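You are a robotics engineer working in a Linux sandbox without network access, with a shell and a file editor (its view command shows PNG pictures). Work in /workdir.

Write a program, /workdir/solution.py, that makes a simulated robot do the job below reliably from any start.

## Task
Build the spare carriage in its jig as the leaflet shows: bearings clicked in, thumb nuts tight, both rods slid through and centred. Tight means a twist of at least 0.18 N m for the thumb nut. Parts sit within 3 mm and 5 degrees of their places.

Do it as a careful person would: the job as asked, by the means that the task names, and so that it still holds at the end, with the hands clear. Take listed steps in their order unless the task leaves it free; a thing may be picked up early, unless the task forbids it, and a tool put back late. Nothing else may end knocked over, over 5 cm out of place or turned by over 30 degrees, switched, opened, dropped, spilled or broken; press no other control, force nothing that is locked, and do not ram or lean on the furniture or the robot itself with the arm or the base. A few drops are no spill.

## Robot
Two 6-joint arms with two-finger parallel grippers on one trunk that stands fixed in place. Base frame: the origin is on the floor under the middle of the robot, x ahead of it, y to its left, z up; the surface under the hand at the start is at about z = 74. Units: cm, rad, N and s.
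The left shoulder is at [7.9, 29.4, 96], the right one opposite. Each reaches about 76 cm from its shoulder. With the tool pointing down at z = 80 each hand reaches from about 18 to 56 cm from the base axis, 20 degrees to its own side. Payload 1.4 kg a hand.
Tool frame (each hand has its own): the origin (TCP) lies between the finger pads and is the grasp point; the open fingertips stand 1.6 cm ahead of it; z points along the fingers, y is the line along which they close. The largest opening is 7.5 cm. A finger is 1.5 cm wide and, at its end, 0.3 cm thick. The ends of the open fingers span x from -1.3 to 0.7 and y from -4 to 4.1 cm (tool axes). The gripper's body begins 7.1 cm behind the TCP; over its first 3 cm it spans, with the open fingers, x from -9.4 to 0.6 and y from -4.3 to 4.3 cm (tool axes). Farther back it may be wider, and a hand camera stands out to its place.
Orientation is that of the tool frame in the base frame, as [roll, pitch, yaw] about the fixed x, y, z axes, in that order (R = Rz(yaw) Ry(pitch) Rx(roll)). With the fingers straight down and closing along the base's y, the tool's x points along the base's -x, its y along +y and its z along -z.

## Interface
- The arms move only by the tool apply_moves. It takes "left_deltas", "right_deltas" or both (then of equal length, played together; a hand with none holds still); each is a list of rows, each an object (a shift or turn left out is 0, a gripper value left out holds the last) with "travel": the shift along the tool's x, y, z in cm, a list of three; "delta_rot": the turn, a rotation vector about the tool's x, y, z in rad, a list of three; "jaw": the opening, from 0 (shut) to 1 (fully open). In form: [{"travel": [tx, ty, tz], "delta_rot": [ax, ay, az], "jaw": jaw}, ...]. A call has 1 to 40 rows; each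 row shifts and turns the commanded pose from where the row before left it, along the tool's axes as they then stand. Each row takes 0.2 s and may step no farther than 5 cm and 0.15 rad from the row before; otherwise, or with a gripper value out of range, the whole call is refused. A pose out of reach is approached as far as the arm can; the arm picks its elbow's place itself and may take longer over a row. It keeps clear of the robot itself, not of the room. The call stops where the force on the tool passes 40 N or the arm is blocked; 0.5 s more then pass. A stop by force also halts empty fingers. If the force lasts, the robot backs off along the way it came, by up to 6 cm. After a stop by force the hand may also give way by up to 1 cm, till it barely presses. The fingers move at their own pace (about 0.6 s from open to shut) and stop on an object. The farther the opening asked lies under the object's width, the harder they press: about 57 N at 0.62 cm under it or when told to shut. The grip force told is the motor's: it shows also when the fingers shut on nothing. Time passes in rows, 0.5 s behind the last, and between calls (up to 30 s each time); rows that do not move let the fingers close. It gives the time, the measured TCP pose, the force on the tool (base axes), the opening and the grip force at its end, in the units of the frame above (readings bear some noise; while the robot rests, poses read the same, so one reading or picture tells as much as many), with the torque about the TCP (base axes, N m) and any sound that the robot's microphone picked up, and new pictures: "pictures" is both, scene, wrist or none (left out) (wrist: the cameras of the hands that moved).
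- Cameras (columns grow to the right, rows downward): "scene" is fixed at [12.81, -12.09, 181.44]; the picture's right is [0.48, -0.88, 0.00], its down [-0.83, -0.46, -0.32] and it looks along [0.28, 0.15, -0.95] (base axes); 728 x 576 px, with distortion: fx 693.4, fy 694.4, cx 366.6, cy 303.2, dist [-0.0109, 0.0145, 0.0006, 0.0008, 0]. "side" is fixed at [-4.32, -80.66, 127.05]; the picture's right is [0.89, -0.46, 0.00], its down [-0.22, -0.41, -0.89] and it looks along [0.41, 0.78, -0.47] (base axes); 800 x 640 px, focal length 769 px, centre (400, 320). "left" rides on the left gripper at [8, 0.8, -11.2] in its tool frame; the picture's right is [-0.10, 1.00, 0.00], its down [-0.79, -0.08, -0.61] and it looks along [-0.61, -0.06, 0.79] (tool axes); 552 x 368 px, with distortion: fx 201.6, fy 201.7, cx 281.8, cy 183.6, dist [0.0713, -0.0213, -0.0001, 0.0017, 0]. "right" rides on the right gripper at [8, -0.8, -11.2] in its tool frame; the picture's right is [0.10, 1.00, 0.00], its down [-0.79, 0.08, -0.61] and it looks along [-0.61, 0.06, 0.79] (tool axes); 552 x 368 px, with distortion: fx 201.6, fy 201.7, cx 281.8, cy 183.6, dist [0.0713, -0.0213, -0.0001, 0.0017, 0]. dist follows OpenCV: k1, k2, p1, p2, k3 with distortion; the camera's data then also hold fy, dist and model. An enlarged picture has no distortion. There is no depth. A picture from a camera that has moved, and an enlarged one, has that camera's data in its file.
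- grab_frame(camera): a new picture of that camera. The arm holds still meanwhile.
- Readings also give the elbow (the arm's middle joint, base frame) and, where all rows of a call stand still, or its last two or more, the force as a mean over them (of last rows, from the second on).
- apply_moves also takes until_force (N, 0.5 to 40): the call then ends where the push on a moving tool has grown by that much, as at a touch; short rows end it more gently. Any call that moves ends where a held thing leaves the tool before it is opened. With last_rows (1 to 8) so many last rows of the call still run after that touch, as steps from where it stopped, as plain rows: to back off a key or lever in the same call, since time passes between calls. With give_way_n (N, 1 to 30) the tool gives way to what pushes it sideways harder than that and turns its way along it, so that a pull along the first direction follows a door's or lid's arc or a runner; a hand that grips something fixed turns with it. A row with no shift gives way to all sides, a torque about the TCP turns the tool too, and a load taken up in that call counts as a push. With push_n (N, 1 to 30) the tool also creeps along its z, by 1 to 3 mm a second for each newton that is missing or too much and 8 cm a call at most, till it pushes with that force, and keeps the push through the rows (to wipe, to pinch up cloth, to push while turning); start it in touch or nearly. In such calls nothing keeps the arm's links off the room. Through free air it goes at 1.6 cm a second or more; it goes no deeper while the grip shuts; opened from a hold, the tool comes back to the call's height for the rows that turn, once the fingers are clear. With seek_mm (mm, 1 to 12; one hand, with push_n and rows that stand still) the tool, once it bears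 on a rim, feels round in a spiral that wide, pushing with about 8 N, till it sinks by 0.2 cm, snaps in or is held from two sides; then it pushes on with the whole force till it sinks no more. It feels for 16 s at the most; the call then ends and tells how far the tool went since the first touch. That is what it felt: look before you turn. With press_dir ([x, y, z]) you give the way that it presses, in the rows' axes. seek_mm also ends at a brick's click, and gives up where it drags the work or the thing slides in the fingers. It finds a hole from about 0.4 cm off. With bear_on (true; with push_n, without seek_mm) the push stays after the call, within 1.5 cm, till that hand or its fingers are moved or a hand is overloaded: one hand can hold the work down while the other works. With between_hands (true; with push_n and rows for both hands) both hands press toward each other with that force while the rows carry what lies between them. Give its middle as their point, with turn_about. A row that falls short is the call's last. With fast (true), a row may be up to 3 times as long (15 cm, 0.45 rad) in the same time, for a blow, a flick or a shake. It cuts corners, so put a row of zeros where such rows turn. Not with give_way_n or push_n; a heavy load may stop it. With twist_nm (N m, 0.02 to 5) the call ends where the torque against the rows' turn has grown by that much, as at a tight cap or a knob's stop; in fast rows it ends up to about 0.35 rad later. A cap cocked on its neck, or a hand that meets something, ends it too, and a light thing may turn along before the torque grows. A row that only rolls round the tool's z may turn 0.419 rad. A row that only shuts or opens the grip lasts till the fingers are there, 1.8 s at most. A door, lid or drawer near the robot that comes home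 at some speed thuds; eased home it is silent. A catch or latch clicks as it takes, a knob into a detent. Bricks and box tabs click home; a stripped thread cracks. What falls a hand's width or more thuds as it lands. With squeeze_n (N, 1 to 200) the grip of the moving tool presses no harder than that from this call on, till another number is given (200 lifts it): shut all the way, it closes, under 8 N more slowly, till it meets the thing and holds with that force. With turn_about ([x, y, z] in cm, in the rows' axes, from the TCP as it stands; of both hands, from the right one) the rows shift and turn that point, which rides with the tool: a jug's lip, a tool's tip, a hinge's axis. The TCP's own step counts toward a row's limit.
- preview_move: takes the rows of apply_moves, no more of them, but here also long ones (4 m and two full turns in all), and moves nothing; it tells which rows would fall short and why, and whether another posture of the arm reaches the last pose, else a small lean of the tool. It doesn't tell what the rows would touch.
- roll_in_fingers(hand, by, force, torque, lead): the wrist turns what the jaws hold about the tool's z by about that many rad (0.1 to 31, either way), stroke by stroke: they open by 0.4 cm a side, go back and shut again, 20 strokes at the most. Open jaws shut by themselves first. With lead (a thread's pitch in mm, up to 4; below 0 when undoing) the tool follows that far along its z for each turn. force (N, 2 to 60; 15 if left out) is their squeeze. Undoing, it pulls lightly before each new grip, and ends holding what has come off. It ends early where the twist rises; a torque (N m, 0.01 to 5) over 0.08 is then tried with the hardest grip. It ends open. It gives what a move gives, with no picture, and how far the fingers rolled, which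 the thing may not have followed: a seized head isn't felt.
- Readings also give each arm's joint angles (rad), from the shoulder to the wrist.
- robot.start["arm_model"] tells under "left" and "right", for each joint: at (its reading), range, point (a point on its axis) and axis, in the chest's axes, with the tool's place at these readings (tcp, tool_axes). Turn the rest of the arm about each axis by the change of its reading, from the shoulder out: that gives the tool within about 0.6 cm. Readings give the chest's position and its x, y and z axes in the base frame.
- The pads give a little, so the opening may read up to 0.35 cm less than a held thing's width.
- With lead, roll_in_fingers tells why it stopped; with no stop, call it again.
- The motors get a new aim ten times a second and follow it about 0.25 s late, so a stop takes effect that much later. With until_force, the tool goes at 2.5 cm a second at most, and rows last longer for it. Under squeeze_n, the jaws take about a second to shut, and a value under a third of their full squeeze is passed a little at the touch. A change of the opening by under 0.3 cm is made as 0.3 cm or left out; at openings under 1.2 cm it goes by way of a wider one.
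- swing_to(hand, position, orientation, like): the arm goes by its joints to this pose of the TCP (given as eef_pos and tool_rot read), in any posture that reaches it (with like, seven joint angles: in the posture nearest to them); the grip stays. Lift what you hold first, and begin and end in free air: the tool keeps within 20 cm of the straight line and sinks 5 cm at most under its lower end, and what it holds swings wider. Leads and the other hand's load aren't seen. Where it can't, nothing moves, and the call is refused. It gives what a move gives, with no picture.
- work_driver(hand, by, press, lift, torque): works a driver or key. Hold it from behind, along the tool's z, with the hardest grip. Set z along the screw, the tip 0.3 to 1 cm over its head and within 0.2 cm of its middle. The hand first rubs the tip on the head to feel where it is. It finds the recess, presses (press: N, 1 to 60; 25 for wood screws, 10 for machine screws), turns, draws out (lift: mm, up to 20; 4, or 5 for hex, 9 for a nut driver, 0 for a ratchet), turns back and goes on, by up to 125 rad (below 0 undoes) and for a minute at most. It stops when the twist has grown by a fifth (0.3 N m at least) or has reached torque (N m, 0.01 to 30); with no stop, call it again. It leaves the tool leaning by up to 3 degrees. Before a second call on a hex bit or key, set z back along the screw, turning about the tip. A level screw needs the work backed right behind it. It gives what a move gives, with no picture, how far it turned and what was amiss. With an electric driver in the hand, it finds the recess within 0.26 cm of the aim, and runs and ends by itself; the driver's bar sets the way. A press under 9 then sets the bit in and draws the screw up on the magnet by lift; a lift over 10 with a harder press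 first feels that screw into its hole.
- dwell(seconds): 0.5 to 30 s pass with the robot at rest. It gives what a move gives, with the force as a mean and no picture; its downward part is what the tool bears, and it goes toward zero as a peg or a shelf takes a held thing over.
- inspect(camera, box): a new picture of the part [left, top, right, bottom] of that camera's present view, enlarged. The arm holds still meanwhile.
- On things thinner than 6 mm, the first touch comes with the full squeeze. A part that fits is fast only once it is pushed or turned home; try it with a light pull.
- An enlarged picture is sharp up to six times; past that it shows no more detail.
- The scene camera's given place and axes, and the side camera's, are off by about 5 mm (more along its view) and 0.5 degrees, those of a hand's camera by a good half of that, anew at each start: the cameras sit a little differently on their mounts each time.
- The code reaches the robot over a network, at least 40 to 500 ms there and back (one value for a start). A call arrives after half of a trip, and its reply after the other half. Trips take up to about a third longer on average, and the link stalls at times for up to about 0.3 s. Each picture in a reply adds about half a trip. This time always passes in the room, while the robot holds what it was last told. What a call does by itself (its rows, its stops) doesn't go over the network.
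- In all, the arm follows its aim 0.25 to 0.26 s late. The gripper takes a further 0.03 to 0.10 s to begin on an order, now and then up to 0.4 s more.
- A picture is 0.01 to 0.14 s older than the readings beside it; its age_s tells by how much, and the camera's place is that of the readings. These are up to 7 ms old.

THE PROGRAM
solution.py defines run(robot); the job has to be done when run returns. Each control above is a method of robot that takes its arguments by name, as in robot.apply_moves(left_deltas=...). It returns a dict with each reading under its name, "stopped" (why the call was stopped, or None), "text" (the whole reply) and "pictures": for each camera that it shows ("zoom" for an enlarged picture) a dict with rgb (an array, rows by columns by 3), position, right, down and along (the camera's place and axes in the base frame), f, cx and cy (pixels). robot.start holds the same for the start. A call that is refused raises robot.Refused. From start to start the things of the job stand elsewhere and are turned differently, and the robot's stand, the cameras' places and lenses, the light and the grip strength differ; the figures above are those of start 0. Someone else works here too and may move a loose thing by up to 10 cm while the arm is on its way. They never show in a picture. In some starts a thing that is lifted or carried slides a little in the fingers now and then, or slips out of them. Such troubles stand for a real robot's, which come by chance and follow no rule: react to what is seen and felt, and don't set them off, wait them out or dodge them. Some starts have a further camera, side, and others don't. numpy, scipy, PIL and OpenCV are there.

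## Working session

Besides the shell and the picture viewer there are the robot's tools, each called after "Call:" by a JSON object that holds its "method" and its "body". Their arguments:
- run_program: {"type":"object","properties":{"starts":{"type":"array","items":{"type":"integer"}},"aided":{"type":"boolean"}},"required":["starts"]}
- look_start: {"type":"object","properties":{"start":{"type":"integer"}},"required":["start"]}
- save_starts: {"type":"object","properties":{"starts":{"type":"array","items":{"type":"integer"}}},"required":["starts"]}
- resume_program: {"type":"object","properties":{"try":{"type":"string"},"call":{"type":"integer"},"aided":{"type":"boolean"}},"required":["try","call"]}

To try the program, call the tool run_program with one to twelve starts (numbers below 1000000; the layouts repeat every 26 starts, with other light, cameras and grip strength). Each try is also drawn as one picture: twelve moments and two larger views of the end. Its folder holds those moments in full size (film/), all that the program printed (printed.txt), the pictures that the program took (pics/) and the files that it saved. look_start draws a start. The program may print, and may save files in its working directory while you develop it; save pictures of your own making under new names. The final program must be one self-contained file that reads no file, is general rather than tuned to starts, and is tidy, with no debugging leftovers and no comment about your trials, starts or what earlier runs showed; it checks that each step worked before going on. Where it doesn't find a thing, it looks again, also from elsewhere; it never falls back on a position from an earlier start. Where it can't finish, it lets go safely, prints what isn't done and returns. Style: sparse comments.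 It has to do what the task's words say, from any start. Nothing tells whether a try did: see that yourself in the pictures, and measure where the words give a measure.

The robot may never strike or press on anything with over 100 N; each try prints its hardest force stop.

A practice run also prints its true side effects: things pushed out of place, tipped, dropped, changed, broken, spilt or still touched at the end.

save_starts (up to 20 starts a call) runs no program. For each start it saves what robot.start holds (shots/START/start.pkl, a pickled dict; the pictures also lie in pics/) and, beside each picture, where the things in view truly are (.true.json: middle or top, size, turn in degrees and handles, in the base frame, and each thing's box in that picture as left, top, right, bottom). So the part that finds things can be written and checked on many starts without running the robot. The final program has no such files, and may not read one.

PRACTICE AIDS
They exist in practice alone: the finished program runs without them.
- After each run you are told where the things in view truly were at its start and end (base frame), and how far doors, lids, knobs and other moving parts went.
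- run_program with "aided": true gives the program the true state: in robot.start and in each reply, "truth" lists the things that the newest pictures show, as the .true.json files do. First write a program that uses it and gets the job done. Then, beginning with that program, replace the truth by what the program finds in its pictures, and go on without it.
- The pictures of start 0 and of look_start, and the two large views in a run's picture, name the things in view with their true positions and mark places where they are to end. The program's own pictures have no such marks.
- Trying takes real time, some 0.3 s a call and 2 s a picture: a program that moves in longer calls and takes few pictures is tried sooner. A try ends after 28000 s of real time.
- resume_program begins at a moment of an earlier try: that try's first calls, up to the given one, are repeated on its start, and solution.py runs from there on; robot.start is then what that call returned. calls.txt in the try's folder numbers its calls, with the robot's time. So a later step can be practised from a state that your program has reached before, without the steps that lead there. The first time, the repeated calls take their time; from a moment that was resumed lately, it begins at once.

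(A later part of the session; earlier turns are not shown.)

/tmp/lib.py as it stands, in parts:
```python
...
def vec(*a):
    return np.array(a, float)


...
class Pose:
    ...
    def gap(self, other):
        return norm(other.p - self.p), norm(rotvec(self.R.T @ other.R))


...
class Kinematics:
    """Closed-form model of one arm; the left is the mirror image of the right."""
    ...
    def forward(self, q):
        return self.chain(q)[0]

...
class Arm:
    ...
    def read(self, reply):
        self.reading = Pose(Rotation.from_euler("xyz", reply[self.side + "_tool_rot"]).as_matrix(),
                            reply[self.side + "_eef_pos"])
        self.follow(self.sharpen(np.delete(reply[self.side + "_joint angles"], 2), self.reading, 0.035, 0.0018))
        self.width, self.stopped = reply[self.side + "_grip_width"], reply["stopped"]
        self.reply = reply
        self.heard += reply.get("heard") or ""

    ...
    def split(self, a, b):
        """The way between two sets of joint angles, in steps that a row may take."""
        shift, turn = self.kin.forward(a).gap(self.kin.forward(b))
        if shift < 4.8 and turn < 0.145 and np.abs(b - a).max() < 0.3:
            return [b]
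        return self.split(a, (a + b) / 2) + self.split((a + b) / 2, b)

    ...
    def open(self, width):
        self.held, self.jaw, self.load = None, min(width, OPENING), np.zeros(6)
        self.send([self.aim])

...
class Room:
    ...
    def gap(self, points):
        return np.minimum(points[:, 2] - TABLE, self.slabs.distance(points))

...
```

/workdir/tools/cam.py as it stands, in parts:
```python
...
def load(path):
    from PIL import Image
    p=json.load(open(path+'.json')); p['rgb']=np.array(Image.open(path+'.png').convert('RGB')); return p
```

```bash
cd /workdir && cat src/i_job.py
```

```text
# ---------------------------------------------------------------- building

# The leaflet's steps, in the carriage's axes.
STEPS = ([(BEARING, Pose(ALONG, clip)) for clip in CLIPS]
         + [(IDLER, Pose(p=[x, y, 1.0])) for x, y, _ in PINS]
         + [(SPACER, Pose(p=[x, y, 1.0])) for x, y, _ in STUDS]
         + [(COVER, Pose(p=[0, 0, 2.25]))]
         + [(NUT, Pose(p=[x, y, 3.15])) for x, y, _ in STUDS]
         + [(ROD, Pose(ALONG, [x, 0, 1.05])) for x in (4.2, -4.2)])
TIGHT = 0.38         # N m as read: the twist asked for, the wrist's friction and a margin
FIRM = 0.22          # N m as read: more than a running nut takes
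FEED = vec(-12.6, -11.4, -10.2, -9.2, -8.3, -7.6)      # offsets of a rod on its way to the second bearing
ROD_IN = 6.6         # a rod so far from its seat is surely past the second bearing's mouth


def pressed(R):
    """The middle of a bearing under the shut fingertips; leaning ones bear on its top with their edge."""
    return vec(0.3 + 0.55 * ramp(math.acos(-R[2, 2]), 15 * RAD, 45 * RAD), 0, 2.26)


def offset(arm, line):
    """How far along a line the held rod's middle is."""
    return ((arm.pose() @ arm.hold).p - line.p) @ line.R[:, 2]


class Job(Fetcher):
    def aligned(self, arm, seat, play=0.04):
        """The tool's pose with the held thing at its seat, turned no more than that needs."""
        if arm.held.kind is not COVER:
            spin = twist(seat, arm.pose() @ arm.hold)[3:] @ seat.R[:, 2]
            seat = seat.turned(np.clip(spin, -play, play) * seat.R[:, 2])
        return seat @ arm.hold.inv()

    def register(self, arm, guide):
        """Measures the held thing and the carriage from where the hand stands; guide: the points that matter."""
        kind, held = arm.held.kind, (arm.pose() @ arm.hold)(arm.held.kind.points * 1.15)
        close = arm.look_at(guide if kind is ROD else np.vstack([held, guide]), kind.zoom)
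        self.measure_held(arm, close)
        self.anchor(arm, close)

    def line_up(self, arm, seat):
        """Brings the held thing just above its guide; gives the tool's pose with the thing seated."""
        entry = ENTRY[arm.held.kind]
        for _ in range(3):
            self.register(arm, footprint(seat.p + (entry - 1) * UP, 1.2, 0.6))
            tool = self.aligned(arm, seat)
            miss = arm.miss(tool.moved(entry * UP), arm.hold.p)
            note('line up', miss)  #DBG
            if norm(miss[:2]) < 0.35:
                break
            if miss[2] > -0.3:
                self.rise(arm, miss[2] + 1.2, 0.5)
            arm.move(tool.moved((entry + 1.2) * UP), 0.5)
        arm.move(tool.moved((entry + 0.5) * UP), 0.5)
        return tool

    def hover(self, arm, seat):
        entry = ENTRY[arm.held.kind]
        self.travel(arm, seat.moved((3.5 + max(entry, 1.6)) * UP) @ arm.hold.inv())
        self.sight(arm)
        self.measure_held(arm)
        arm.move(self.aligned(arm, seat).moved((entry + 1.6) * UP), 1.0)

    def lay_in(self, arm, seat):
        """Lowers a bearing onto its clip; where it stands on the clip's end, tries anew."""
        self.hover(arm, seat)
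        for more in (True, True, False):
            tool = self.line_up(arm, seat)
            arm.settle(tool.moved(0.9 * UP), arm.hold.p, 0.08)
            arm.move(tool.moved(0.45 * UP), 0.3, free=False)
            arm.settle(tool.moved(0.45 * UP), arm.hold.p, 0.12, 2)
            arm.move(tool, 0.3, free=False)
            miss = arm.miss(tool, arm.hold.p)
            note('on clip', miss)  #DBG
            if miss[2] > (-0.3 if more else -0.7) and norm(miss[:2]) < (0.25 if more else 0.6):
                return True
            arm.move(tool.moved(1.4 * UP), 0.5, free=False)
        self.rise(arm, 3, 1.0)
        if self.seen_at(arm, BEARING, seat, (0, 0.2)):
            self.things.append(Thing(BEARING, seat, 2))
        return False

    def feel_in(self, arm, mouth, point, way, along, span, depth):
        """Rubs a point of the held thing to and fro over its guide's mouth; tells whether it sinks in."""
        stops, lead, nut = [-arm.miss(mouth, point)], 0.15, arm.held.kind is NUT
        sign = math.copysign(1, stops[0] @ along)
        for aside in (0, 0, 0.1, -0.1, 0.2, -0.2, None):
            here, sinks, sign = stops[-1], np.array(stops) @ way, -sign
            note('  feel', aside, float(sinks[-1]), float(here @ along), float(here @ cross(way, along)), 'lead', float(lead), arm.reply[arm.side + '_ft_force'])  #DBG
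            if sinks[-1] > np.clip(sinks.min() + 0.8 * depth, 0.1 if nut else 0.7 * depth, depth):
                return norm(cross(here, way)) < (0.47 if nut else 0.55)
            if aside is None:
                return nut and sinks[-1] > 0.1 and np.ptp(np.array(stops[-3:]) @ along) < 0.2
            goal = sign * (span + lead) * along + aside * cross(way, along) + sinks[-1] * way
            path = np.linspace(here, goal, 2 + int(norm(goal - here) / 0.12))[1:]
            arm.glide([arm.solve(mouth.moved(shift))[0] for shift in path], 3.0 * way, push=True)
            stops.append(-arm.miss(mouth, point))
            lead = np.clip(lead + 0.8 * (span - sign * stops[-1] @ along), 0, 0.6)

    def slip_on(self, arm, seat):
        """Lowers a bored thing over its pin or studs."""
        self.hover(arm, seat)
        kind, entry = arm.held.kind, ENTRY[arm.held.kind]
        out = unit((seat.p - (arm.camera().p if kind is COVER else arm.kin.base)) * (1, 1, 0))
        for yaw in (0, 0.015, -0.015):
            tool = self.line_up(arm, seat).turned(yaw * UP, seat.p)
            foot, mouth = arm.hold.p - arm.pose().R[2] * kind.half, tool.moved(entry * UP)
            arm.settle(mouth.moved(0.3 * UP), foot, 0.05)
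            note('lined', arm.miss(mouth.moved(0.3 * UP), foot))  #DBG
            arm.move(mouth.moved(-0.8 * UP), 0.25, free=False)
            sunk = self.feel_in(arm, mouth, foot, -UP, out, 0.28, 0.33)
            if sunk and kind is NUT:
                self.turn(arm, seat.p, -0.9)
                arm.press(-1.2 * UP, 2)
                return True
            if sunk:
                arm.move(Pose(arm.pose().R, vec(*arm.pose().p[:2], tool.p[2] + 0.1)), 0.5, free=False)
                note('down', arm.miss(tool, foot))  #DBG
                if norm(arm.miss(tool, foot)[:2]) < 0.5:
                    return True
            arm.press(0 * UP, 2)
            arm.move(arm.pose().moved((1.2 + max(0, arm.miss(mouth, foot)[2] - 0.4)) * UP), 0.5, free=False)
        self.rise(arm, 3, 1.0)
        return False

    def thread(self, arm, seat):
        """Slides the held rod through the first bearing and into the second."""
        axis, tip = seat.R[:, 2], lambda: arm.hold(10 * UP)
        at = lambda depth: self.aligned(arm, seat).moved((depth - ENTRY[ROD]) * axis)
        self.travel(arm, seat.moved(-(ENTRY[ROD] + 3) * axis + 5 * UP) @ arm.hold.inv())
        self.sight(arm)
        self.measure_held(arm)
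        arm.move(arm.reachable(at(-3)), 1.0)
        for up in (0, 0, 0.2, -0.2, 0.4):
            for _ in range(3):
                arm.move(at(-1.4), 0.6)
                self.register(arm, footprint(seat.p - 5.3 * axis, 1.6))
                note('line up', arm.miss(at(-1.4), tip()), twist(arm.pose(), at(-1.4))[3:] * 57)  #DBG
                if norm(arm.miss(at(-1.4), tip())) < 0.5:
                    break
            mouth = at(0).moved(up * UP)
            arm.move(mouth.moved(-0.6 * axis), 0.4)
            arm.settle(mouth.moved(-0.5 * axis), tip(), 0.05)
            note('lined', up, arm.miss(mouth.moved(-0.5 * axis), tip()))  #DBG
            arm.move(mouth.moved(1.2 * axis), 0.3, free=False)
            if self.feel_in(arm, mouth, tip(), axis, UP, 0.3, 0.75) and self.feed(arm, seat):
                return True
            arm.press(0 * UP, 2)
            arm.move(arm.pose().moved((arm.miss(mouth, tip()) @ axis - 1.2) * axis), 0.5, free=False)
        arm.move(arm.reachable(at(-3)), 0.6)
        self.rise(arm, 4, 1.0)
        return False

    def pivot(self, arm, line):
        """Corrects the hand's place, and takes it that the held rod points through the first bearing."""
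        self.anchor(arm)
        rod = arm.pose() @ arm.hold
        grip = rod(rod.inv()(arm.pose()(TIP)) * UP)
        arm.hold = arm.pose().inv() @ rod.turned(swing(rod.R[:, 2], unit(line(-3.6 * UP) - grip)), grip)

    def shove(self, arm, line, goal, lift, force=0, learn=False):
        """Moves the held rod along a line to this offset, with this much more force; tells whether it got near."""
        axis, start, tool = line.R[:, 2], offset(arm, line), self.aligned(arm, line, 0.08).moved(lift * UP)
        at = lambda share, spin: tool.moved((start + share * (goal - start)) * axis).turned(share * spin * axis, line.p)

        def bother(spin):
            """A joint that has to turn back makes the hand dip; a little spin about the rod can spare it that."""
            q, spare = arm.solve(at(1, spin))
            return ((q - arm.links()) * arm.way < -GRAIN) @ vec(1, 2, 2, 0.4, 0.4, 0.1) + 30 * abs(spin) + 5 * (spare < 0.15)

        spin = min(np.arange(-3, 4) * 0.007, key=bother)
        goals = [arm.solve(at(share ** 2 * (3 - 2 * share), spin))[0] for share in np.arange(1, 7) / 6]
        drag, arm.calls, arm.load = arm.drag.copy(), 0, np.zeros(6)
        with contextlib.suppress(Setback):
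            arm.glide(goals, force * axis if force else None, learn)
        short = abs(goal - offset(arm, line))
        note('fed', float(offset(arm, line)), 'to', float(goal), 'spin %.3f' % spin, 'force %.1f' % force, -arm.miss(self.aligned(arm, line, 1).moved(offset(arm, line) * axis), TIP), np.round(arm.aim - arm.q, 3).tolist(), arm.reply[arm.side + '_ft_force'], arm.reply[arm.side + '_moment'], arm.heard)  #DBG
        if short > 0.5:
            arm.drag = drag
        return short < 0.5

    def nudge(self, arm, line, goal, lift):
        """Works a sticking rod on to this offset by force; aiming far ahead would cant and jam it."""
        force = 1
        while force < 6 and offset(arm, line) < goal:
            before = offset(arm, line)
            self.shove(arm, line, before + 0.3, lift, force)
            force = force + 1 if offset(arm, line) < before + 0.2 else 1
        return offset(arm, line) >= goal

    def advance(self, arm, line, lift):
        self.pivot(arm, line)
        for goal in FEED[FEED > offset(arm, line) + 0.4]:
            if not (self.shove(arm, line, goal, lift, learn=True) or self.nudge(arm, line, goal - 0.3, lift)):
                return False
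            if goal in FEED[[2, 4]]:
                self.pivot(arm, line)
        return self.nudge(arm, line, -ROD_IN, lift)

    def feed(self, arm, line):
        """Slides the held rod on into the second bearing; where it sticks, draws back and aims anew, and at last draws it out."""
        drag = arm.drag.copy()
        for lift in (0.08, -0.03, 0.15, 0.03):
            through = self.advance(arm, line, lift)
            if through:
                self.shove(arm, line, max(-ROD_SHORT, offset(arm, line) + 0.15), 0.05)
                break
            for back in (0.4, 0.8):
                self.shove(arm, line, max(offset(arm, line) - back, FEED[0] - 1), 0.12)
        for goal in [] if through else FEED[FEED < offset(arm, line)][::-1]:
            self.shove(arm, line, goal - 0.6, 0.1, learn=True)
        arm.drag = drag
        arm.press(0 * UP, 2)
        return through

    def bring(self, kind, place):
        """Fetches a thing, puts it on its guide and lets go; gives it, or None if it didn't go on."""
        arm, seat = self.fetch(kind, place)
        if not arm:
            return self.lodged(kind, place)
        checkpoint(self, 'held', arm=arm.side, seat=seat)  #DBG
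        if not {BEARING: self.lay_in, ROD: self.thread}.get(kind, self.slip_on)(arm, seat):
            self.set_down(arm, place)
            return None
        return self.let_go(arm)

    def lose(self, thing):
        """Forgets a thing that isn't where it was put, and looks for it close by."""
        self.things.remove(thing)
        self.look_around(self.busy, thing.pose.p, 8)

    def check(self, thing, place):
        """Looks whether a thing has slid down to its seat."""
        for enough in (0.6, 0.5, 0.42):
            self.sight(self.busy)
            seen = self.seen_at(self.busy, thing.kind, place, (0, 0.5, 1.0), enough)
            if seen and seen.p[2] < place.p[2] + 0.4:
                return True
            self.rise(self.busy, 1.5)
        if seen:
            thing.pose = seen
        else:
            self.lose(thing)
        return False

    def pressings(self, bearing, place):
        """Unlike ways to set the shut fingertips on a bearing, the best first."""
        room, choices, ways = self.room(bearing), [], []
        for arm, yaw, tilt in itertools.product(self.arms, (0, -15, 15, -30, 30), TILTS[TILTS > 0]):
            R = self.jig.R @ tool_axes(yaw * RAD, tilt)
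            tool = Pose(R, place.p - R @ pressed(R))
            ease = room.ease(arm, tool, (0.0,), lift=2.5)
            if ease is not None:
                far = norm(place.p - arm.kin.base)
                choices.append((ease - 0.5 * tilt - 0.01 * abs(yaw) - 0.5 * (arm is not self.busy) - 0.2 * max(0, far - 54), arm, tool))
        for _, arm, tool in sorted(choices, key=lambda c: -c[0]):
            if all(arm is not other or tool.gap(pose)[1] > 0.4 for other, pose in ways):
                ways.append((arm, tool))
        return ways

    def press_home(self, arm, tool):
        """Presses ever harder till a snap is heard; tells whether the fingertips met anything."""
        point, met = pressed(tool.R), True
        note('click', arm.side, math.degrees(math.acos(-tool.R[2, 2])), float(norm(tool(point) - arm.kin.base)))  #DBG
        self.travel(arm, tool.moved(3.5 * UP), 0.0)
        self.sight(arm)
        arm.move(tool.moved(0.8 * UP))
        arm.settle(tool.moved(0.7 * UP), point, 0.1, 3)
        arm.move(tool.moved(0.1 * UP), 0.3, free=False)
        with contextlib.suppress(Setback):
            for force in (6, 14, 16, 18, 20, 22, 24, 26):
                arm.press(arm.easiest(force), 3)
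                note('press', force, arm.heard, arm.miss(tool, point), arm.reply[arm.side + '_ft_force'], arm.aim - arm.q)  #DBG
                met = arm.miss(tool, point)[2] < 0.7 + 0.045 * force
                if self.heard("snap") or not met:
                    break
        arm.press(0 * UP, 3)
        self.rise(arm, 4)
        return met

    def click(self, bearing, place):
        """Presses home a bearing that lies level on its clip."""
        for arm, tool in (3 * self.pressings(bearing, place))[:3]:
            seen = self.seen_at(self.busy, BEARING, place, (0, 0.4))
            bearing.pose = seen or place
            if self.heard("snap") or seen and (abs(seen.R[2, 2]) > 0.075 or norm((seen.p - place.p)[:2]) > 0.4):
                break
            met = self.press_home(arm, tool)
            if self.heard("snap"):
                break
            if not met and not self.seen_at(arm, BEARING, place, (0, 0.4), 0.5):
                self.lose(bearing)
                break
        return self.heard("snap")

    def reseat(self, rod):
        """Presses a rod's bearings home again, if one was heard to leave its clip."""
        if not self.heard("pop"):
            return
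        self.listen()
        bearings = [t for t in self.things if t.kind is BEARING and t.mounted and norm(rod.pose.inv()(t.pose.p)[:2]) < 1.5]
        bearings.sort(key=lambda t: norm(t.pose.p - rod.pose.p))
        for way, bearing in itertools.product((0, 1), bearings):
            for arm, tool in self.pressings(bearing, bearing.pose)[way:way + 1]:
                self.press_home(arm, tool)
                if self.heard("snap"):
                    return
        print("A bearing was heard to pop; it has been pressed down again, but did not click.")

    def turning(self, room, arm, centres):
        """The tilt and the range of headings that give the longest clockwise stroke on a nut."""
        out = centres[0] - arm.kin.base
        headings, choices = math.atan2(out[1], out[0]) + np.arange(100, -101, -10) * RAD, []
        for tilt in np.arange(0, 46, 5) * RAD:
            free = [all(room.ease(arm, nut_grip(c, heading, tilt), (3.6,), 0.25, 2, 1.3) is not None for c in centres)
                    for heading in headings]
            runs, n = ndimage.label(free)
            for k in range(n):
                span = headings[runs == k + 1]
                choices.append((span[0] - span[-1] - 1.5 * tilt, arm, tilt, span[0], span[-1]))
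        return best(choices)

    def turn(self, arm, centre, angle):
        """Turns the gripped nut about its stud, bearing down on it all the while; tells whether it then resists."""
        start, resists = arm.pose(), True
        with contextlib.suppress(Setback):
            arm.glide(arm.arc(start, angle, centre), -5.0 * UP, push=True)
            resists = arm.reply[arm.side + "_moment"][2] > FIRM
        note('turn', float(angle), resists, 'did', twist(start, arm.pose())[3:], 'at', arm.pose()(start.inv()(centre)) - centre, arm.reply[arm.side + '_moment'], float(arm.width))  #DBG
        return resists

    def tighten(self, arm, centre):
        """Turns the gripped nut on in small steps; tells whether it then bears the full twist."""
        start, twists = arm.pose(), []
        for step in range(1, 15):
            with contextlib.suppress(Setback):
                arm.glide([arm.solve(start.turned(-0.04 * step * UP, centre))[0]], -3.0 * UP, push=True)
            twists.append(arm.reply[arm.side + "_moment"][2])
            if np.sum(np.array(twists) > TIGHT) == 3 or step > 4 and max(twists) < FIRM + 0.04:
                break
        note('tighten', np.array(twists))  #DBG
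        return np.sum(np.array(twists) > TIGHT) >= 2

    def close_on(self, arm, tool):
        for _ in range(3):
            if arm.pose().gap(tool)[0] > 0.6:
                arm.move(tool, 0.5)
            arm.settle(tool, TIP, 0.15, 2)
            if norm(arm.miss(tool, TIP)) < 0.3:
                break
            arm.resume()
        arm.shut(45)
        note('regrip', arm.miss(tool, TIP), float(arm.width))  #DBG

    def screw_down(self, nut, place):
        """Runs a nut down its stud, stroke by stroke, and tightens it."""
        room = self.room(nut, *self.loose(CARRIAGE))
        plans = [self.turning(room, a, [place.p, place.p + 0.6 * UP]) for a in self.arms]
        if not any(plans):
            raise Stuck("the nut can't be turned")
        _, arm, tilt, first, last = best([(p[0] + 0.4 * (p[1] is self.busy), *p[1:]) for p in plans if p])
        note('strokes', arm.side, math.degrees(tilt), math.degrees(first), math.degrees(last))  #DBG
        height, near, misses = min(nut.pose.p[2] - place.p[2], 0.7), False, 0
        self.travel(arm, nut_grip(place.p, first, tilt).moved(4 * UP), 3.8)
        self.sight(arm)
        arm.move(nut_grip(place.p, first, tilt).moved(2 * UP))
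        for _ in range(math.ceil(75 / (first - last))):
            seen = self.seen_at(arm, NUT, place, (height, height + 0.3, height - 0.3))
            height = np.clip(seen.p[2] - place.p[2] if seen else height - 0.02 * (first - last), 0, 1.2)
            nut.pose = place.moved(height * UP)
            self.close_on(arm, nut_grip(nut.pose.p, first, tilt))
            misses = misses + 1 if arm.width < 2 else 0
            tight = not misses and near and self.tighten(arm, nut.pose.p)
            heading = lambda: (first + last) / 2 + twist(nut_grip(nut.pose.p, (first + last) / 2, tilt), arm.pose())[5]
            if not misses and not tight:
                near = self.turn(arm, nut.pose.p, last - heading()) or height < 0.15
            arm.press(-1.2 * UP, 2)
            arm.open(3.8)
            if tight or misses > (1 if seen else 0):
                self.rise(arm, 4, 1.0)
                if not tight and not seen:
                    self.lose(nut)
                return tight
            now = heading()
            arm.glide(arm.arc(nut_grip(nut.pose.p, now, tilt), first - now, nut.pose.p))
        raise Stuck("a nut does not get tight")

    def slide_home(self, arm, line):
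        """Slides the gripped rod to the middle: by long steps while it runs, by force where it sticks."""
        lag, force = 0.1, 0
        for _ in range(24):
            rest = -offset(arm, line)
            if abs(rest) < 0.07 or force > 5:
                break
            step = math.copysign(min(abs(rest) + lag, 0.3 if force else 1.3), rest)
            self.shove(arm, line, step - rest, -0.05, math.copysign(force, rest))
            made = (offset(arm, line) + rest) * np.sign(step)
            lag = np.clip(abs(step) - made, 0, 1) if made < abs(rest) else 0.7 * lag
            force = force + 1 if made < 0.2 and abs(rest) > 0.8 else 0

    def shift_rod(self, rod, place):
        """Takes a rod in the bearings by one end and slides it to the middle."""
        room, choices, stroke = self.room(rod), [], place.p - rod.pose.p
        for arm, grip in itertools.product(self.arms, rod_grips(rod, (5, 20, 35), (18.4,))):
            eases = []
            for share in np.linspace(0, 1, 2 + int(norm(stroke) / 1.5)):
                eases.append(room.ease(arm, grip.tool.moved(share * stroke), (2.2, 0.8), lift=2.5))
                if eases[-1] is None:
                    break
            else:
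                choices.append((min(eases) - 0.3 * grip.cost + 0.5 * (arm is self.busy), arm, grip.tool))
        if not choices:
            raise Stuck("a rod's end can't be reached")
        _, arm, tool = best(choices)
        note('shift', arm.side, tool.R[:, 2], stroke)  #DBG
        self.travel(arm, tool.moved(3.5 * UP), 2.2)
        self.sight(arm)
        arm.move(tool.moved(1.8 * UP))
        arm.settle(tool.moved(1.7 * UP), TIP, 0.12, 3)
        arm.move(tool, 0.5, free=False)
        self.sight(arm)
        arm.settle(tool, TIP, 0.12, 3)
        note('at grip', arm.miss(tool, TIP))  #DBG
        arm.shut(30)
        note('shut', float(arm.width))  #DBG
        if arm.width > 0.4:
            line = Pose(about(place.R[:, 2] * np.sign(place.R[:, 2] @ (rod.pose.p - tool.p))), place.p)
            arm.held, arm.gripped, arm.hold = rod, arm.width, arm.pose().inv() @ Pose(line.R, rod.pose.p)
            self.slide_home(arm, line)
            arm.press(0 * UP, 2)
            self.let_go(arm, 1.0)
        self.rise(arm, 4, 1.0)

    def rod_ends(self, arm, pose, span):
        """How far those ends of a rod in the bearings that are seen clearly lie from this pose."""
        shifts = []
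        for end in (-1, 1):
            pic = arm.look_at(footprint(pose(10 * end * UP), span + 0.6))
            others = [pic.hand, (STAND + self.assembly(), pic.pose.inv() @ self.jig)]
            shift, clearness = rod_end([pic], pic.pose.inv() @ pose, others, end, span)
            note('  end', end, span, float(shift), float(clearness))  #DBG
            shifts += [shift] * bool(clearness > 32 / span ** 2 and abs(shift) < span - 0.1)
        return shifts

    def rod_offset(self, place, guess):
        """How far along its axis a rod in the bearings is seen from centred, or None."""
        arm, looks = self.busy, 0
        for tilt, height in ((15, 6.5), (25, 9), (35, 7), (20, 7.5), (10, 10), (45, 9), (5, 8), (30, 11)):
            view = arm.reachable(Pose(self.jig.R @ tool_axes(0, tilt * RAD), place.p + height * UP))
            if arm.solve(view)[1] > 0.05:
                self.travel(arm, view, 0.0)
                self.sight(arm)
                looks += 1
                shifts = self.rod_ends(arm, place @ Pose(p=guess * UP), 2.0)
                if len(shifts) == 2 and np.ptp(shifts) < 0.5 or len(shifts) == 1 and looks > 2:
                    return guess + np.mean(shifts)
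                if not shifts:
                    guess += np.mean(self.rod_ends(arm, place @ Pose(p=guess * UP), 8.0) or [-guess])
        return None

    def centre(self, rod, place):
        """Slides a rod through its bearings till both ends stand out alike."""
        believed = lambda: (rod.pose.p - place.p) @ place.R[:, 2]
        off = believed()
        for _ in range(5):
            rod.pose = place @ Pose(p=off * UP)
            self.reseat(rod)
            self.shift_rod(rod, place)
            self.reseat(rod)
            off = self.rod_offset(place, believed())
            note('offset', off)  #DBG
            if off is None:
                self.things.remove(rod)
                return False
            if abs(off) < 0.16:
                break
        if abs(off) > 0.3:
            raise Stuck("a rod could not be centred")
        return True

    def mount(self, kind, place):
        finish, thing = {BEARING: self.click, NUT: self.screw_down, ROD: self.centre}.get(kind, self.check), None
        stopped = False
        self.listen()
        for _ in range(10):
            try:
                if stopped:
                    stopped = False
                    self.recover()
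                thing = thing or self.bring(kind, place)
                if thing:
                    self.rise(self.busy, 4, 1.0)
                    checkpoint(self, 'let go', thing=thing)  #DBG
                    if finish(thing, place):
                        thing.pose, thing.mounted = place, True
                        return
                    note('NOT DONE', kind.name)  #DBG
                thing = None
            except Setback as setback:
                note('SETBACK', str(setback))  #DBG
                stopped = True
        raise Stuck("the " + kind.name + " could not be put in")

    def build(self):
        self.survey()
        for kind, pose in STEPS:
            self.mount(kind, self.jig @ pose)
        self.park(self.busy)

    def give_up(self):
        """Sets down what a hand holds, and takes the hands away."""
        if self.busy:
            self.recover()
            if self.busy.held:
                self.set_down(self.busy, self.jig)
            self.park(self.busy)


def run(robot):
    job = Job(robot)
    try:
        job.build()
    except (Stuck, Setback, robot.Refused) as trouble:
        lacking = ", ".join(f"{job.lacking(kind)} x {kind.name}" for kind in COUNTS if job.lacking(kind))
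        print(f"Stopped: {trouble}. Not in place: {lacking or 'nothing'}.")
        with contextlib.suppress(Stuck, Setback, robot.Refused):
            job.give_up()
```

```bash
cd /workdir && for r in 7289 7290 7291 8329 8331; do echo == $r; grep -E "click|press|blocked|snap" runs/028_start$r/log.txt | cut -c1-230; done; cat src/f_plan.py
```

```text
== 7289
   195 c99 click left 47.00 64.30
   207 c107 press 6  [ 0.05 -0.09  0.08] [1.6, -1.6, 8.5] [-0.    0.07  0.04  0.08 -0.02  0.  ]
   209 c108    text left stopped in row 4 (left hand): the arm was blocked (hand on something outside); the commanded pose is now the measured one
   214 c112 click left 44.00 64.30
   225 c118 press 6  [-0.02  0.    0.01] [0.6, -0.2, 9.0] [0.   0.07 0.04 0.08 0.01 0.  ]
   227 c119    text left stopped in row 4 (left hand): the arm was blocked (hand on something outside); the commanded pose is now the measured one
   232 c123 click right 52.00 67.88
   256 c132 press 6  [0.06 0.02 0.11] [-4.2, -2.0, 7.9] [-0.01  0.07  0.04  0.08 -0.03  0.  ]
   257 c133 press 14  [-0.02  0.13  0.47] [-12.8, -5.6, 15.7] [-0.03  0.12  0.07  0.11 -0.04  0.  ]
   259 c134 press 16  [-0.1   0.17  0.5 ] [-9.5, -0.4, 18.9] [-0.04  0.14  0.07  0.11 -0.04  0.  ]
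   261 c135    text right heard: snap
   261 c135 press 18 snap [-0.15  0.19  0.54] [-6.9, 3.7, 22.3] [-0.05  0.15  0.07  0.11 -0.04  0.01]
   313 c165 click right 44.00 64.81
   335 c173 press 6  [0.04 0.15 0.17] [-3.8, -0.7, 8.3] [-0.01  0.07  0.03  0.08 -0.02  0.  ]
   337 c174 press 14  [0.12 0.19 0.45] [-5.2, 0.7, 16.5] [-0.02  0.12  0.06  0.11 -0.04  0.  ]
   339 c175 press 16  [0.13 0.18 0.52] [-7.5, -0.9, 19.0] [-0.02  0.13  0.07  0.1  -0.04  0.  ]
   340 c176    text right heard: snap
   340 c176 press 18 snap [0.16 0.2  0.6 ] [-3.5, 3.1, 22.0] [-0.03  0.15  0.07  0.11 -0.04  0.  ]
== 7290
   125 c76 click left 40.00 64.19
   132 c81 press 6  [ 0.06 -0.07  0.15] [-1.1, 0.1, 8.2] [-0.    0.06  0.04  0.07 -0.01 -0.  ]
   134 c82 press 14  [ 0.23 -0.1   0.51] [-0.9, -1.5, 17.5] [-0.01  0.12  0.06  0.11 -0.03 -0.  ]
   135 c83 press 16  [ 0.24 -0.1   0.59] [-3.5, -0.3, 18.8] [-0.02  0.13  0.07  0.11 -0.03  0.  ]
   137 c84    text left heard: snap
   137 c84 press 18 snap [ 0.23 -0.08  0.66] [-5.5, 0.5, 20.4] [-0.02  0.14  0.07  0.11 -0.03  0.  ]
   185 c113 click left 47.00 66.84
   205 c121 press 6  [-0.03 -0.08  0.09] [-2.1, -0.7, 8.8] [-0.    0.07  0.04  0.08 -0.02 -0.  ]
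   207 c122 press 14  [-0.43 -0.49  0.46] [-7.2, 2.8, 15.8] [-0.01  0.11  0.06  0.12 -0.03  0.  ]
   209 c123    text left heard: snap | stopped in row 4 (left hand): the arm was blocked (hand on something outside); the commanded pose is now the measured one
== 7291
   260 c138 click right 44.00 67.07
   268 c144 press 6  [0.19 0.13 0.31] [2.3, 1.8, 8.9] [-0.01  0.06  0.05  0.08 -0.02 -0.  ]
   269 c145 press 14  [0.26 0.1  0.67] [-3.1, 2.0, 15.7] [-0.02  0.12  0.06  0.11 -0.03 -0.  ]
   271 c146 press 16  [0.26 0.1  0.81] [-3.9, 0.7, 18.8] [-0.02  0.13  0.07  0.11 -0.03 -0.  ]
   272 c147    text right heard: snap
   272 c147 press 18 snap [0.22 0.14 0.88] [-6.9, 0.0, 21.5] [-0.03  0.15  0.07  0.11 -0.03 -0.  ]
   319 c182 click right 35.00 63.95
   328 c190 press 6  [0.51 0.16 0.58] [-1.6, 0.1, 8.5] [-0.01  0.06  0.04  0.06 -0.01 -0.  ]
   330 c191 press 14  [0.88 0.23 1.11] [-3.3, -1.1, 16.6] [-0.01  0.12  0.06  0.1  -0.02 -0.  ]
   331 c192 press 16  [0.89 0.23 1.23] [-1.3, 1.7, 19.2] [-0.01  0.13  0.07  0.1  -0.02 -0.  ]
   333 c193 press 18  [0.94 0.24 1.32] [-2.1, 0.9, 21.4] [-0.01  0.15  0.08  0.11 -0.02 -0.  ]
   334 c194 press 20  [1.09 0.28 1.55] [-1.7, 1.7, 22.7] [-0.01  0.16  0.08  0.1  -0.02 -0.  ]
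   336 c195 press 22  [1.09 0.28 1.65] [-1.1, 2.3, 25.2] [-0.02  0.17  0.09  0.1  -0.02 -0.  ]
   337 c196    text right stopped in row 4 (right hand): the arm was blocked (hand on something outside); the commanded pose is now the measured one
   341 c200 click right 35.00 63.95
   349 c205 press 6  [ 0.09 -0.08  0.12] [0.2, 0.0, 8.7] [ 0.    0.06  0.03  0.07  0.01 -0.  ]
   350 c206 press 14  [ 0.16 -0.12  0.51] [1.1, -0.5, 15.6] [ 0.01  0.11  0.07  0.11  0.02 -0.  ]
   352 c207 press 16  [ 0.17 -0.14  0.62] [-4.4, -3.6, 19.6] [ 0.01  0.13  0.07  0.1   0.02 -0.  ]
   353 c208    text right heard: snap
   353 c208 press 18 snap [ 0.18 -0.16  0.71] [-0.5, -2.6, 21.9] [ 0.01  0.14  0.08  0.11  0.02 -0.  ]
== 8329
   189 c94 click left 47.00 64.45
   199 c100 press 6  [ 0.07 -0.05  0.18] [3.6, -3.1, 10.1] [-0.    0.07  0.03  0.08 -0.02  0.  ]
   201 c101 press 14  [ 0.09 -0.17  0.4 ] [-3.8, 0.0, 16.3] [-0.02  0.12  0.06  0.11 -0.03  0.  ]
   203 c102    text left heard: snap
   203 c102 press 16 snap [ 0.08 -0.18  0.46] [-5.0, -1.2, 19.4] [-0.02  0.13  0.07  0.11 -0.03  0.  ]
   308 c154 click right 47.00 64.79
   329 c161 press 6  [0.05 0.09 0.22] [-0.2, 1.8, 8.9] [-0.    0.07  0.04  0.08 -0.03  0.  ]
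   330 c162 press 14  [0.12 0.14 0.5 ] [-2.1, 2.4, 16.9] [-0.02  0.12  0.06  0.11 -0.04  0.  ]
   332 c163 press 16  [0.11 0.17 0.57] [-4.7, 1.4, 19.6] [-0.03  0.13  0.07  0.11 -0.04  0.  ]
   334 c164    text right heard: snap
   334 c164 press 18 snap [0.1  0.19 0.63] [-6.6, 1.9, 21.2] [-0.03  0.14  0.07  0.1  -0.04  0.  ]
== 8331
   150 c76 click left 50.00 67.52
   160 c81 press 6  [ 0.08 -0.02  0.32] [0.7, -1.4, 9.0] [-0.01  0.07  0.04  0.09 -0.03 -0.  ]
   161 c82 press 14  [ 0.16 -0.05  0.71] [-3.1, -0.7, 15.5] [-0.03  0.12  0.06  0.11 -0.04 -0.  ]
   163 c83 press 16  [-0.03 -0.05  0.78] [-5.9, -1.3, 17.8] [-0.03  0.13  0.06  0.12 -0.04  0.  ]
   165 c84 press 18  [-0.06 -0.09  0.87] [-10.9, 0.6, 20.7] [-0.04  0.15  0.07  0.11 -0.04  0.  ]
   167 c85    text left heard: snap
   167 c85 press 20 snap [-0.09 -0.13  0.97] [-15.5, 3.4, 23.3] [-0.05  0.16  0.07  0.11 -0.04  0.  ]
   229 c120 click right 35.00 64.05
   241 c128 press 6  [0.55 0.21 0.6 ] [-3.2, -0.9, 5.7] [-0.    0.06  0.02  0.06 -0.01 -0.  ]
   243 c129 press 14  [0.68 0.23 1.05] [2.6, 4.4, 18.1] [-0.01  0.11  0.07  0.1  -0.02 -0.  ]
   245 c130 press 16  [0.75 0.24 1.15] [-3.1, -0.2, 19.4] [-0.01  0.13  0.07  0.11 -0.02 -0.  ]
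   247 c131    text right heard: snap
   247 c131 press 18 snap [0.74 0.24 1.22] [-1.4, 1.5, 21.3] [-0.01  0.14  0.08  0.1  -0.02 -0.  ]


# ---------------------------------------------------------------- planning

TILTS = np.r_[-30:45:5, 44, 47, 50, 52] * RAD
CLEAR = 0.1


class Hull:
    """Several convex solids, each grown by a margin."""

    def __init__(self, solids, margins):
        self.normals = np.vstack([s.normals for s in solids]).T
        self.offsets = np.concatenate([s.offsets + m for s, m in zip(solids, margins)])
        self.starts = np.cumsum([0] + [len(s.offsets) for s in solids[:-1]])

    def distance(self, points):
        return np.maximum.reduceat(points @ self.normals - self.offsets, self.starts, 1).min(1)


class Hand:
    """The gripper with its wrist and camera, for keeping clear of things."""

    def __init__(self, sign, width):
        across = lambda side, y0, y1: Solid(*[[(x, y, z) for x, z in side] for y in (y0, y1)], DARK)
        solids = finger_solids(width)[:4] + [
            across([(0.6, -4.5), (-6.5, -4.5), (-9.5, -5), (-9.5, -6), (0.6, -6)], -width / 2 - 2.4, width / 2 + 2.4),
            prism(oblong(-4.45, 0, 5.05, max(4.3, width / 2 + 2.8)), -8.7, -6, DARK),
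            cylinder(2.9, -19, -8.7, DARK, n=8, x=-4.4),
            prism(oblong(-7.5, 0, 6, 3.3), -20, -14, DARK),
            prism(oblong(3, 0.4 * sign, 5, 0.9), -12.9, -11.7, DARK),
            across([(8.9, -11), (10.2, -12.3), (8.6, -13.9), (7, -12.3)], 0.8 * sign - 1.2, 0.8 * sign + 1.2)]
        margins = [0, 0.1, 0, 0.1, 0.3, 0.4, 0.8, 1.0, 0.4, 0.35]
        self.hull = Hull(solids, margins)
        self.corners = np.vstack([s.corners for s in solids])
        self.margins = np.repeat(margins, [len(s.corners) for s in solids])


hand_of = functools.lru_cache(None)(Hand)


class Room:
    """What the hand has to keep clear of."""

    def __init__(self, things):
        self.points = np.vstack([t.pose(t.kind.points) for t in things])
        slabs = [s.placed(t.pose) for t in things for s in t.kind.slabs]
        self.slabs = Hull(slabs, [0.0] * len(slabs))
        self.tree = spatial.cKDTree(self.points)

    def distance(self, points):
        return min(self.gap(points).min(), self.tree.query(points)[0].min())

    def gap(self, points):
        return np.minimum(points[:, 2] - TABLE, self.slabs.distance(points))

    def clearance(self, arm, tool, width):
        hand = hand_of(arm.sign, round(width, 1))
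        least = np.min(self.gap(tool(hand.corners)) - hand.margins)
        if least > 0:
            local = (self.points - tool.p) @ tool.R
            near = (np.abs(local[:, 1]) < 8) & (np.abs(local[:, 0] + 1.5) < 14) & (np.abs(local[:, 2] + 9) < 13)
            least = min(least, hand.hull.distance(local[near]).min(initial=9))
        return least

    def ease(self, arm, tool, widths, clear=CLEAR, lift=4.0, margin=SPARE):
        """How well the arm can take up this pose from above; None if it can't."""
        q, spare = arm.solve(tool)
        if spare < margin or arm.solve(tool.moved(lift * UP))[1] < margin - 0.07:
            return None
        least = 9
        for pose, width in [(tool, w) for w in widths] + [(tool.moved(1.2 * UP), widths[0])]:
            least = min(least, self.clearance(arm, pose, width))
            if least < clear:
                return None
        return (min(least, 0.6) / 0.6 + 0.8 * math.sqrt(min(spare, 2.5) / 2.5) - 0.4 * ramp(q[2], 1.1, 0.65)
                - 0.3 * math.acos(min(1, -tool.R[2, 2])) - 0.1 * abs(q[5]))


class Grip:
    """A way to take a thing: the tool's pose, the thing's pose in the tool, and its width."""

    def __init__(self, tool, hold, width, cost=0.0):
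        self.tool, self.hold, self.width, self.cost = tool, hold, width, cost
        self.key = tuple(np.round(np.r_[hold.R[:, 2] * 12, hold.p * 4]).astype(int))


def pinch(R, centre, depth):
    """The tool's pose with its fingers' lowest corner this far below a point between them."""
    anchor = vec(0.5 * np.clip(-R[2, 0] / 0.64, -1, 1), 0, 1.49)
    lowest = min(R[2] @ vec(x, 0, 1.49) for x in (FRONT, -0.65))
    return Pose(R, vec(*(centre - R @ anchor)[:2], centre[2] - depth - lowest))


def small_grips(part):
    kind, centre, axis = part.kind, part.pose.p, part.pose.R[:, 2]
    upright = abs(axis[2]) > 0.995
    if upright:
        axis = np.sign(axis[2]) * UP
    if kind is not NUT and axis[2] < 0:
        axis = -axis
    below = min(kind.extent(axis), 1.0) - 0.3
    for yaw in (0 if upright else math.atan2(axis[1], axis[0])) + np.arange(36) * 10 * RAD:
        for tilt in TILTS:
            R = tool_axes(yaw, tilt)
            local = R.T @ axis
            skew = math.asin(min(1, abs(local[1])))
            if skew < (12 if abs(axis[2]) > 0.5 else 31) * RAD:
                tool, width, local = pinch(R, centre, below), 2 * kind.radius, unit(local * (1, 0, 1))
            elif skew > 78 * RAD and kind is BEARING:
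                tool, width, local, skew = pinch(R, centre, 0.25), 2 * kind.half, vec(0, 1, 0), math.pi / 2 - skew
            else:
                continue
            if kind is not NUT and local[2] > 0:
                local = -local
            grip = Grip(tool, Pose(about(local), tool.inv()(centre)), width, 1.5 * skew)
            grip.span = width * math.cos(skew) + 2 * (kind.half + kind.radius - width / 2) * math.sin(skew)
            yield grip


def cover_grips(cover):
    for yaw, tilt, roll in itertools.product((90, -90), range(0, 55, 5), (0, 6, -6, 11, -11)):
        R = cover.pose.R @ rot(roll * RAD * vec(0, 1, 0)) @ tool_axes(yaw * RAD, tilt * RAD)
        for y in (0, -1.8, 1.8, -5.2, 5.2):
            depth = min(0.65 + 2.5 * abs(roll) * RAD, cover.pose.p[2] - TABLE - 0.12 - 2.9 * abs(roll) * RAD)
            tool = pinch(R, cover.pose([0, y, 0]), depth)
            grip = Grip(tool, tool.inv() @ cover.pose, 5.0, 0.05 * abs(y) + 0.04 * abs(roll))
            grip.span, grip.key = 5.0, (yaw, tilt, roll, y)
            yield grip


def rod_grips(rod, tilts=(25, 30, 35), lengths=(12.0, 13.5)):
    """Grips that point along the rod, with so much of it standing out ahead."""
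    for sign, tilt, lean, ahead in itertools.product((1, -1), tilts, range(-48, 49, 8), lengths):
        axis = sign * rod.pose.R[:, 2]
        R = rot(lean * RAD * axis) @ tool_axes(math.atan2(axis[1], axis[0]), tilt * RAD)
        depth = min(0.9, rod.pose.p[2] - TABLE - 0.12)
        tool = pinch(R, rod.pose.p + (10 - ahead) * axis, depth)
        tool = tool.moved(R[:, 1] * tool.inv()(rod.pose.p)[1])
        cost = 0.03 * (35 - tilt) + 0.004 * abs(lean) + 0.1 * (ahead - 12)
        grip = Grip(tool, Pose(about(R.T @ axis), tool.inv()(rod.pose.p)), 0.8, cost)
        grip.span, grip.key = 0.8, (tilt, ahead)
        yield grip


def nut_grip(centre, heading, tilt):
    return pinch(tool_axes(heading, tilt), centre, 0.2)


def grips(thing):
    return {COVER: cover_grips, ROD: rod_grips}.get(thing.kind, small_grips)(thing)


def seatings(kind, place):
    """The poses in which a thing fills its place."""
    if kind is COVER:
        return [place, place @ Pose(rot(math.pi * UP))]
    flips = (0,) if kind is NUT else (0, math.pi)
    return [place @ Pose(rot([flip, 0, 0]) @ rot(spin * UP)) for flip in flips for spin in np.arange(0, 360, 6) * RAD]


def best(choices):
    """Of (merit, ...) tuples, the best one that has a merit."""
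    return max((c for c in choices if c[0] is not None), key=lambda c: c[0], default=None)
```

```bash
cd /workdir && cat > /tmp/b1.py <<'E'
exec(open('/tmp/lib.py').read())
import glob,re
for d in sorted(glob.glob('/workdir/runs/02[678]*')):
    log=open(d+'/log.txt').read().split('\n')
    if not os.path.exists(d+'/log.pkl'): continue
    TR=pickle.load(open(d+'/log.pkl','rb'))['trace']
    bl=[float(l.split()[0]) for l in log if 'was blocked' in l]
    big=[]
    for i,t in enumerate(TR):
        k=Kinematics(t['side'],vec(7.9,29.4 if t['side']=='left' else -29.4,96))
        a,b=k.forward(t['q']),k.forward(t['aim']); g=a.gap(b)
        B=any(abs(t['t']-x)<0.51 for x in bl)
        if B or (g[0]>4.5 and '028' in d and ('7289' in d or '8331' in d)):
            mv=k.forward(TR[i-1]['q']).gap(a)
            print(d[-13:],'%.0f'%t['t'],'BLOCK' if B else '     ',t['side'][0],'gap %.1f %.2f'%g,'moved %.2f %.3f'%mv,np.round(t['aim']-t['q'],2),np.round(t['q'],2),np.round(t['F']))
E
python3 /tmp/b1.py | cut -c1-210
```

```text
026_start6242 1760 BLOCK r gap 13.2 0.30 moved 0.88 0.022 [0.01 0.2  0.1  0.01 0.   0.01] [0.38 1.   1.06 0.93 1.76 0.91] [-2. -1.  5.]
027_start7289 195 BLOCK l gap 15.6 0.36 moved 0.63 0.015 [-0.03  0.17  0.08  0.11 -0.03 -0.  ] [0.49 1.09 1.06 0.32 1.86 0.45] [-3. -0.  3.]
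027_start7289 298 BLOCK r gap 17.6 0.39 moved 0.90 0.021 [-0.04  0.19  0.09  0.11 -0.05  0.01] [0.52 1.07 1.1  0.26 1.94 0.37] [-1.  1.  4.]
027_start7290 217 BLOCK l gap 17.1 0.38 moved 0.76 0.016 [-0.04  0.19  0.08  0.11 -0.04  0.  ] [0.55 1.11 1.02 0.31 1.93 0.44] [-3. -1.  4.]
027_start7290 469 BLOCK l gap 17.6 0.39 moved 0.37 0.009 [-0.04  0.19  0.09  0.11 -0.04  0.  ] [0.54 1.11 1.02 0.3  1.93 0.45] [-4. -1. 12.]
027_start7290 2156 BLOCK l gap 12.6 0.31 moved 0.25 0.012 [ 0.    0.13  0.06  0.13  0.01 -0.  ] [ 0.46  1.21  0.76  0.54  1.54 -0.02] [-4.  2.  3.]
027_start7290 2181 BLOCK l gap 17.4 0.41 moved 0.97 0.020 [-0.02  0.2   0.1   0.11 -0.04  0.  ] [0.4  1.07 1.02 0.46 1.8  0.37] [-2.  1.  6.]
027_start7290 2237 BLOCK l gap 17.1 0.40 moved 0.93 0.019 [ 0.02  0.2   0.1   0.11  0.02 -0.  ] [ 0.35  1.04  1.08  0.4   1.46 -0.12] [-2.  1.  4.]
028_start7289 207       l gap 7.4 0.18 moved 0.38 0.005 [-0.    0.07  0.04  0.08 -0.02  0.  ] [0.49 1.07 1.13 0.23 1.89 0.42] [ 2. -2.  8.]
028_start7289 209 BLOCK l gap 12.5 0.30 moved 0.30 0.012 [-0.02  0.12  0.07  0.11 -0.04 -0.  ] [0.49 1.07 1.12 0.22 1.89 0.43] [ 1. -0.  3.]
028_start7289 225       l gap 7.3 0.18 moved 0.28 0.007 [0.   0.07 0.04 0.08 0.01 0.  ] [ 0.4   1.05  1.14  0.22  1.44 -0.01] [ 1. -0.  9.]
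028_start7289 227 BLOCK l gap 12.6 0.34 moved 1.16 0.052 [ 0.01  0.1   0.06  0.18  0.01 -0.01] [ 0.4   1.08  1.14  0.14  1.46 -0.01] [1. 1. 1.]
028_start7289 256       r gap 8.0 0.19 moved 0.37 0.011 [-0.01  0.07  0.04  0.08 -0.03  0.  ] [0.65 1.19 0.92 0.23 2.07 0.41] [-4. -2.  8.]
028_start7289 257       r gap 12.8 0.30 moved 0.36 0.003 [-0.03  0.12  0.07  0.11 -0.04  0.  ] [0.65 1.2  0.92 0.22 2.06 0.41] [-13.  -6.  16.]
028_start7289 259       r gap 14.1 0.31 moved 0.09 0.003 [-0.04  0.14  0.07  0.11 -0.04  0.  ] [0.64 1.2  0.92 0.22 2.06 0.41] [-10.  -0.  19.]
028_start7289 261       r gap 15.0 0.33 moved 0.08 0.002 [-0.05  0.15  0.07  0.11 -0.04  0.01] [0.64 1.2  0.92 0.21 2.06 0.41] [-7.  4. 22.]
028_start7289 335       r gap 7.0 0.18 moved 0.55 0.011 [-0.01  0.07  0.03  0.08 -0.02  0.  ] [0.52 1.08 1.05 0.3  1.93 0.36] [-4. -1.  8.]
028_start7289 337       r gap 12.0 0.29 moved 0.30 0.005 [-0.02  0.12  0.06  0.11 -0.04  0.  ] [0.52 1.09 1.06 0.3  1.93 0.36] [-5.  1. 16.]
028_start7289 339       r gap 13.1 0.31 moved 0.08 0.002 [-0.02  0.13  0.07  0.1  -0.04  0.  ] [0.52 1.09 1.06 0.3  1.93 0.36] [-8. -1. 19.]
028_start7289 340       r gap 14.2 0.33 moved 0.09 0.001 [-0.03  0.15  0.07  0.11 -0.04  0.  ] [0.51 1.09 1.06 0.3  1.93 0.36] [-4.  3. 22.]
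028_start7290 209 BLOCK l gap 14.1 0.33 moved 0.58 0.022 [-0.03  0.14  0.07  0.12 -0.04  0.  ] [0.54 1.09 1.07 0.19 1.96 0.42] [-1.  1.  4.]
028_start7291 337 BLOCK r gap 17.4 0.40 moved 1.16 0.019 [-0.02  0.2   0.09  0.11 -0.03  0.  ] [0.41 1.03 1.08 0.42 1.78 0.39] [-5. -2.  6.]
028_start8331 160       l gap 7.8 0.20 moved 0.56 0.012 [-0.01  0.07  0.04  0.09 -0.03 -0.  ] [0.61 1.09 1.09 0.13 2.02 0.45] [ 1. -1.  9.]
028_start8331 161       l gap 12.3 0.29 moved 0.37 0.002 [-0.03  0.12  0.06  0.11 -0.04 -0.  ] [0.61 1.09 1.09 0.13 2.02 0.45] [-3. -1. 16.]
028_start8331 163       l gap 13.6 0.31 moved 0.22 0.009 [-0.03  0.13  0.06  0.12 -0.04  0.  ] [0.61 1.1  1.1  0.11 2.02 0.45] [-6. -1. 18.]
028_start8331 165       l gap 14.5 0.32 moved 0.11 0.001 [-0.04  0.15  0.07  0.11 -0.04  0.  ] [0.61 1.1  1.1  0.11 2.02 0.45] [-11.   1.  21.]
028_start8331 167       l gap 15.5 0.34 moved 0.11 0.001 [-0.05  0.16  0.07  0.11 -0.04  0.  ] [0.61 1.1  1.1  0.11 2.02 0.45] [-16.   3.  23.]
028_start8331 241       r gap 5.7 0.15 moved 1.32 0.029 [-0.    0.06  0.02  0.06 -0.01 -0.  ] [0.4  1.03 1.09 0.4  1.78 0.38] [-3. -1.  6.]
028_start8331 243       r gap 11.5 0.29 moved 0.44 0.008 [-0.01  0.11  0.07  0.1  -0.02 -0.  ] [0.4  1.04 1.09 0.4  1.77 0.38] [ 3.  4. 18.]
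028_start8331 245       r gap 12.7 0.31 moved 0.13 0.002 [-0.01  0.13  0.07  0.11 -0.02 -0.  ] [0.4  1.04 1.09 0.4  1.77 0.38] [-3. -0. 19.]
028_start8331 247       r gap 13.5 0.33 moved 0.09 0.000 [-0.01  0.14  0.08  0.1  -0.02 -0.  ] [0.4  1.04 1.09 0.4  1.77 0.38] [-1.  2. 21.]
```

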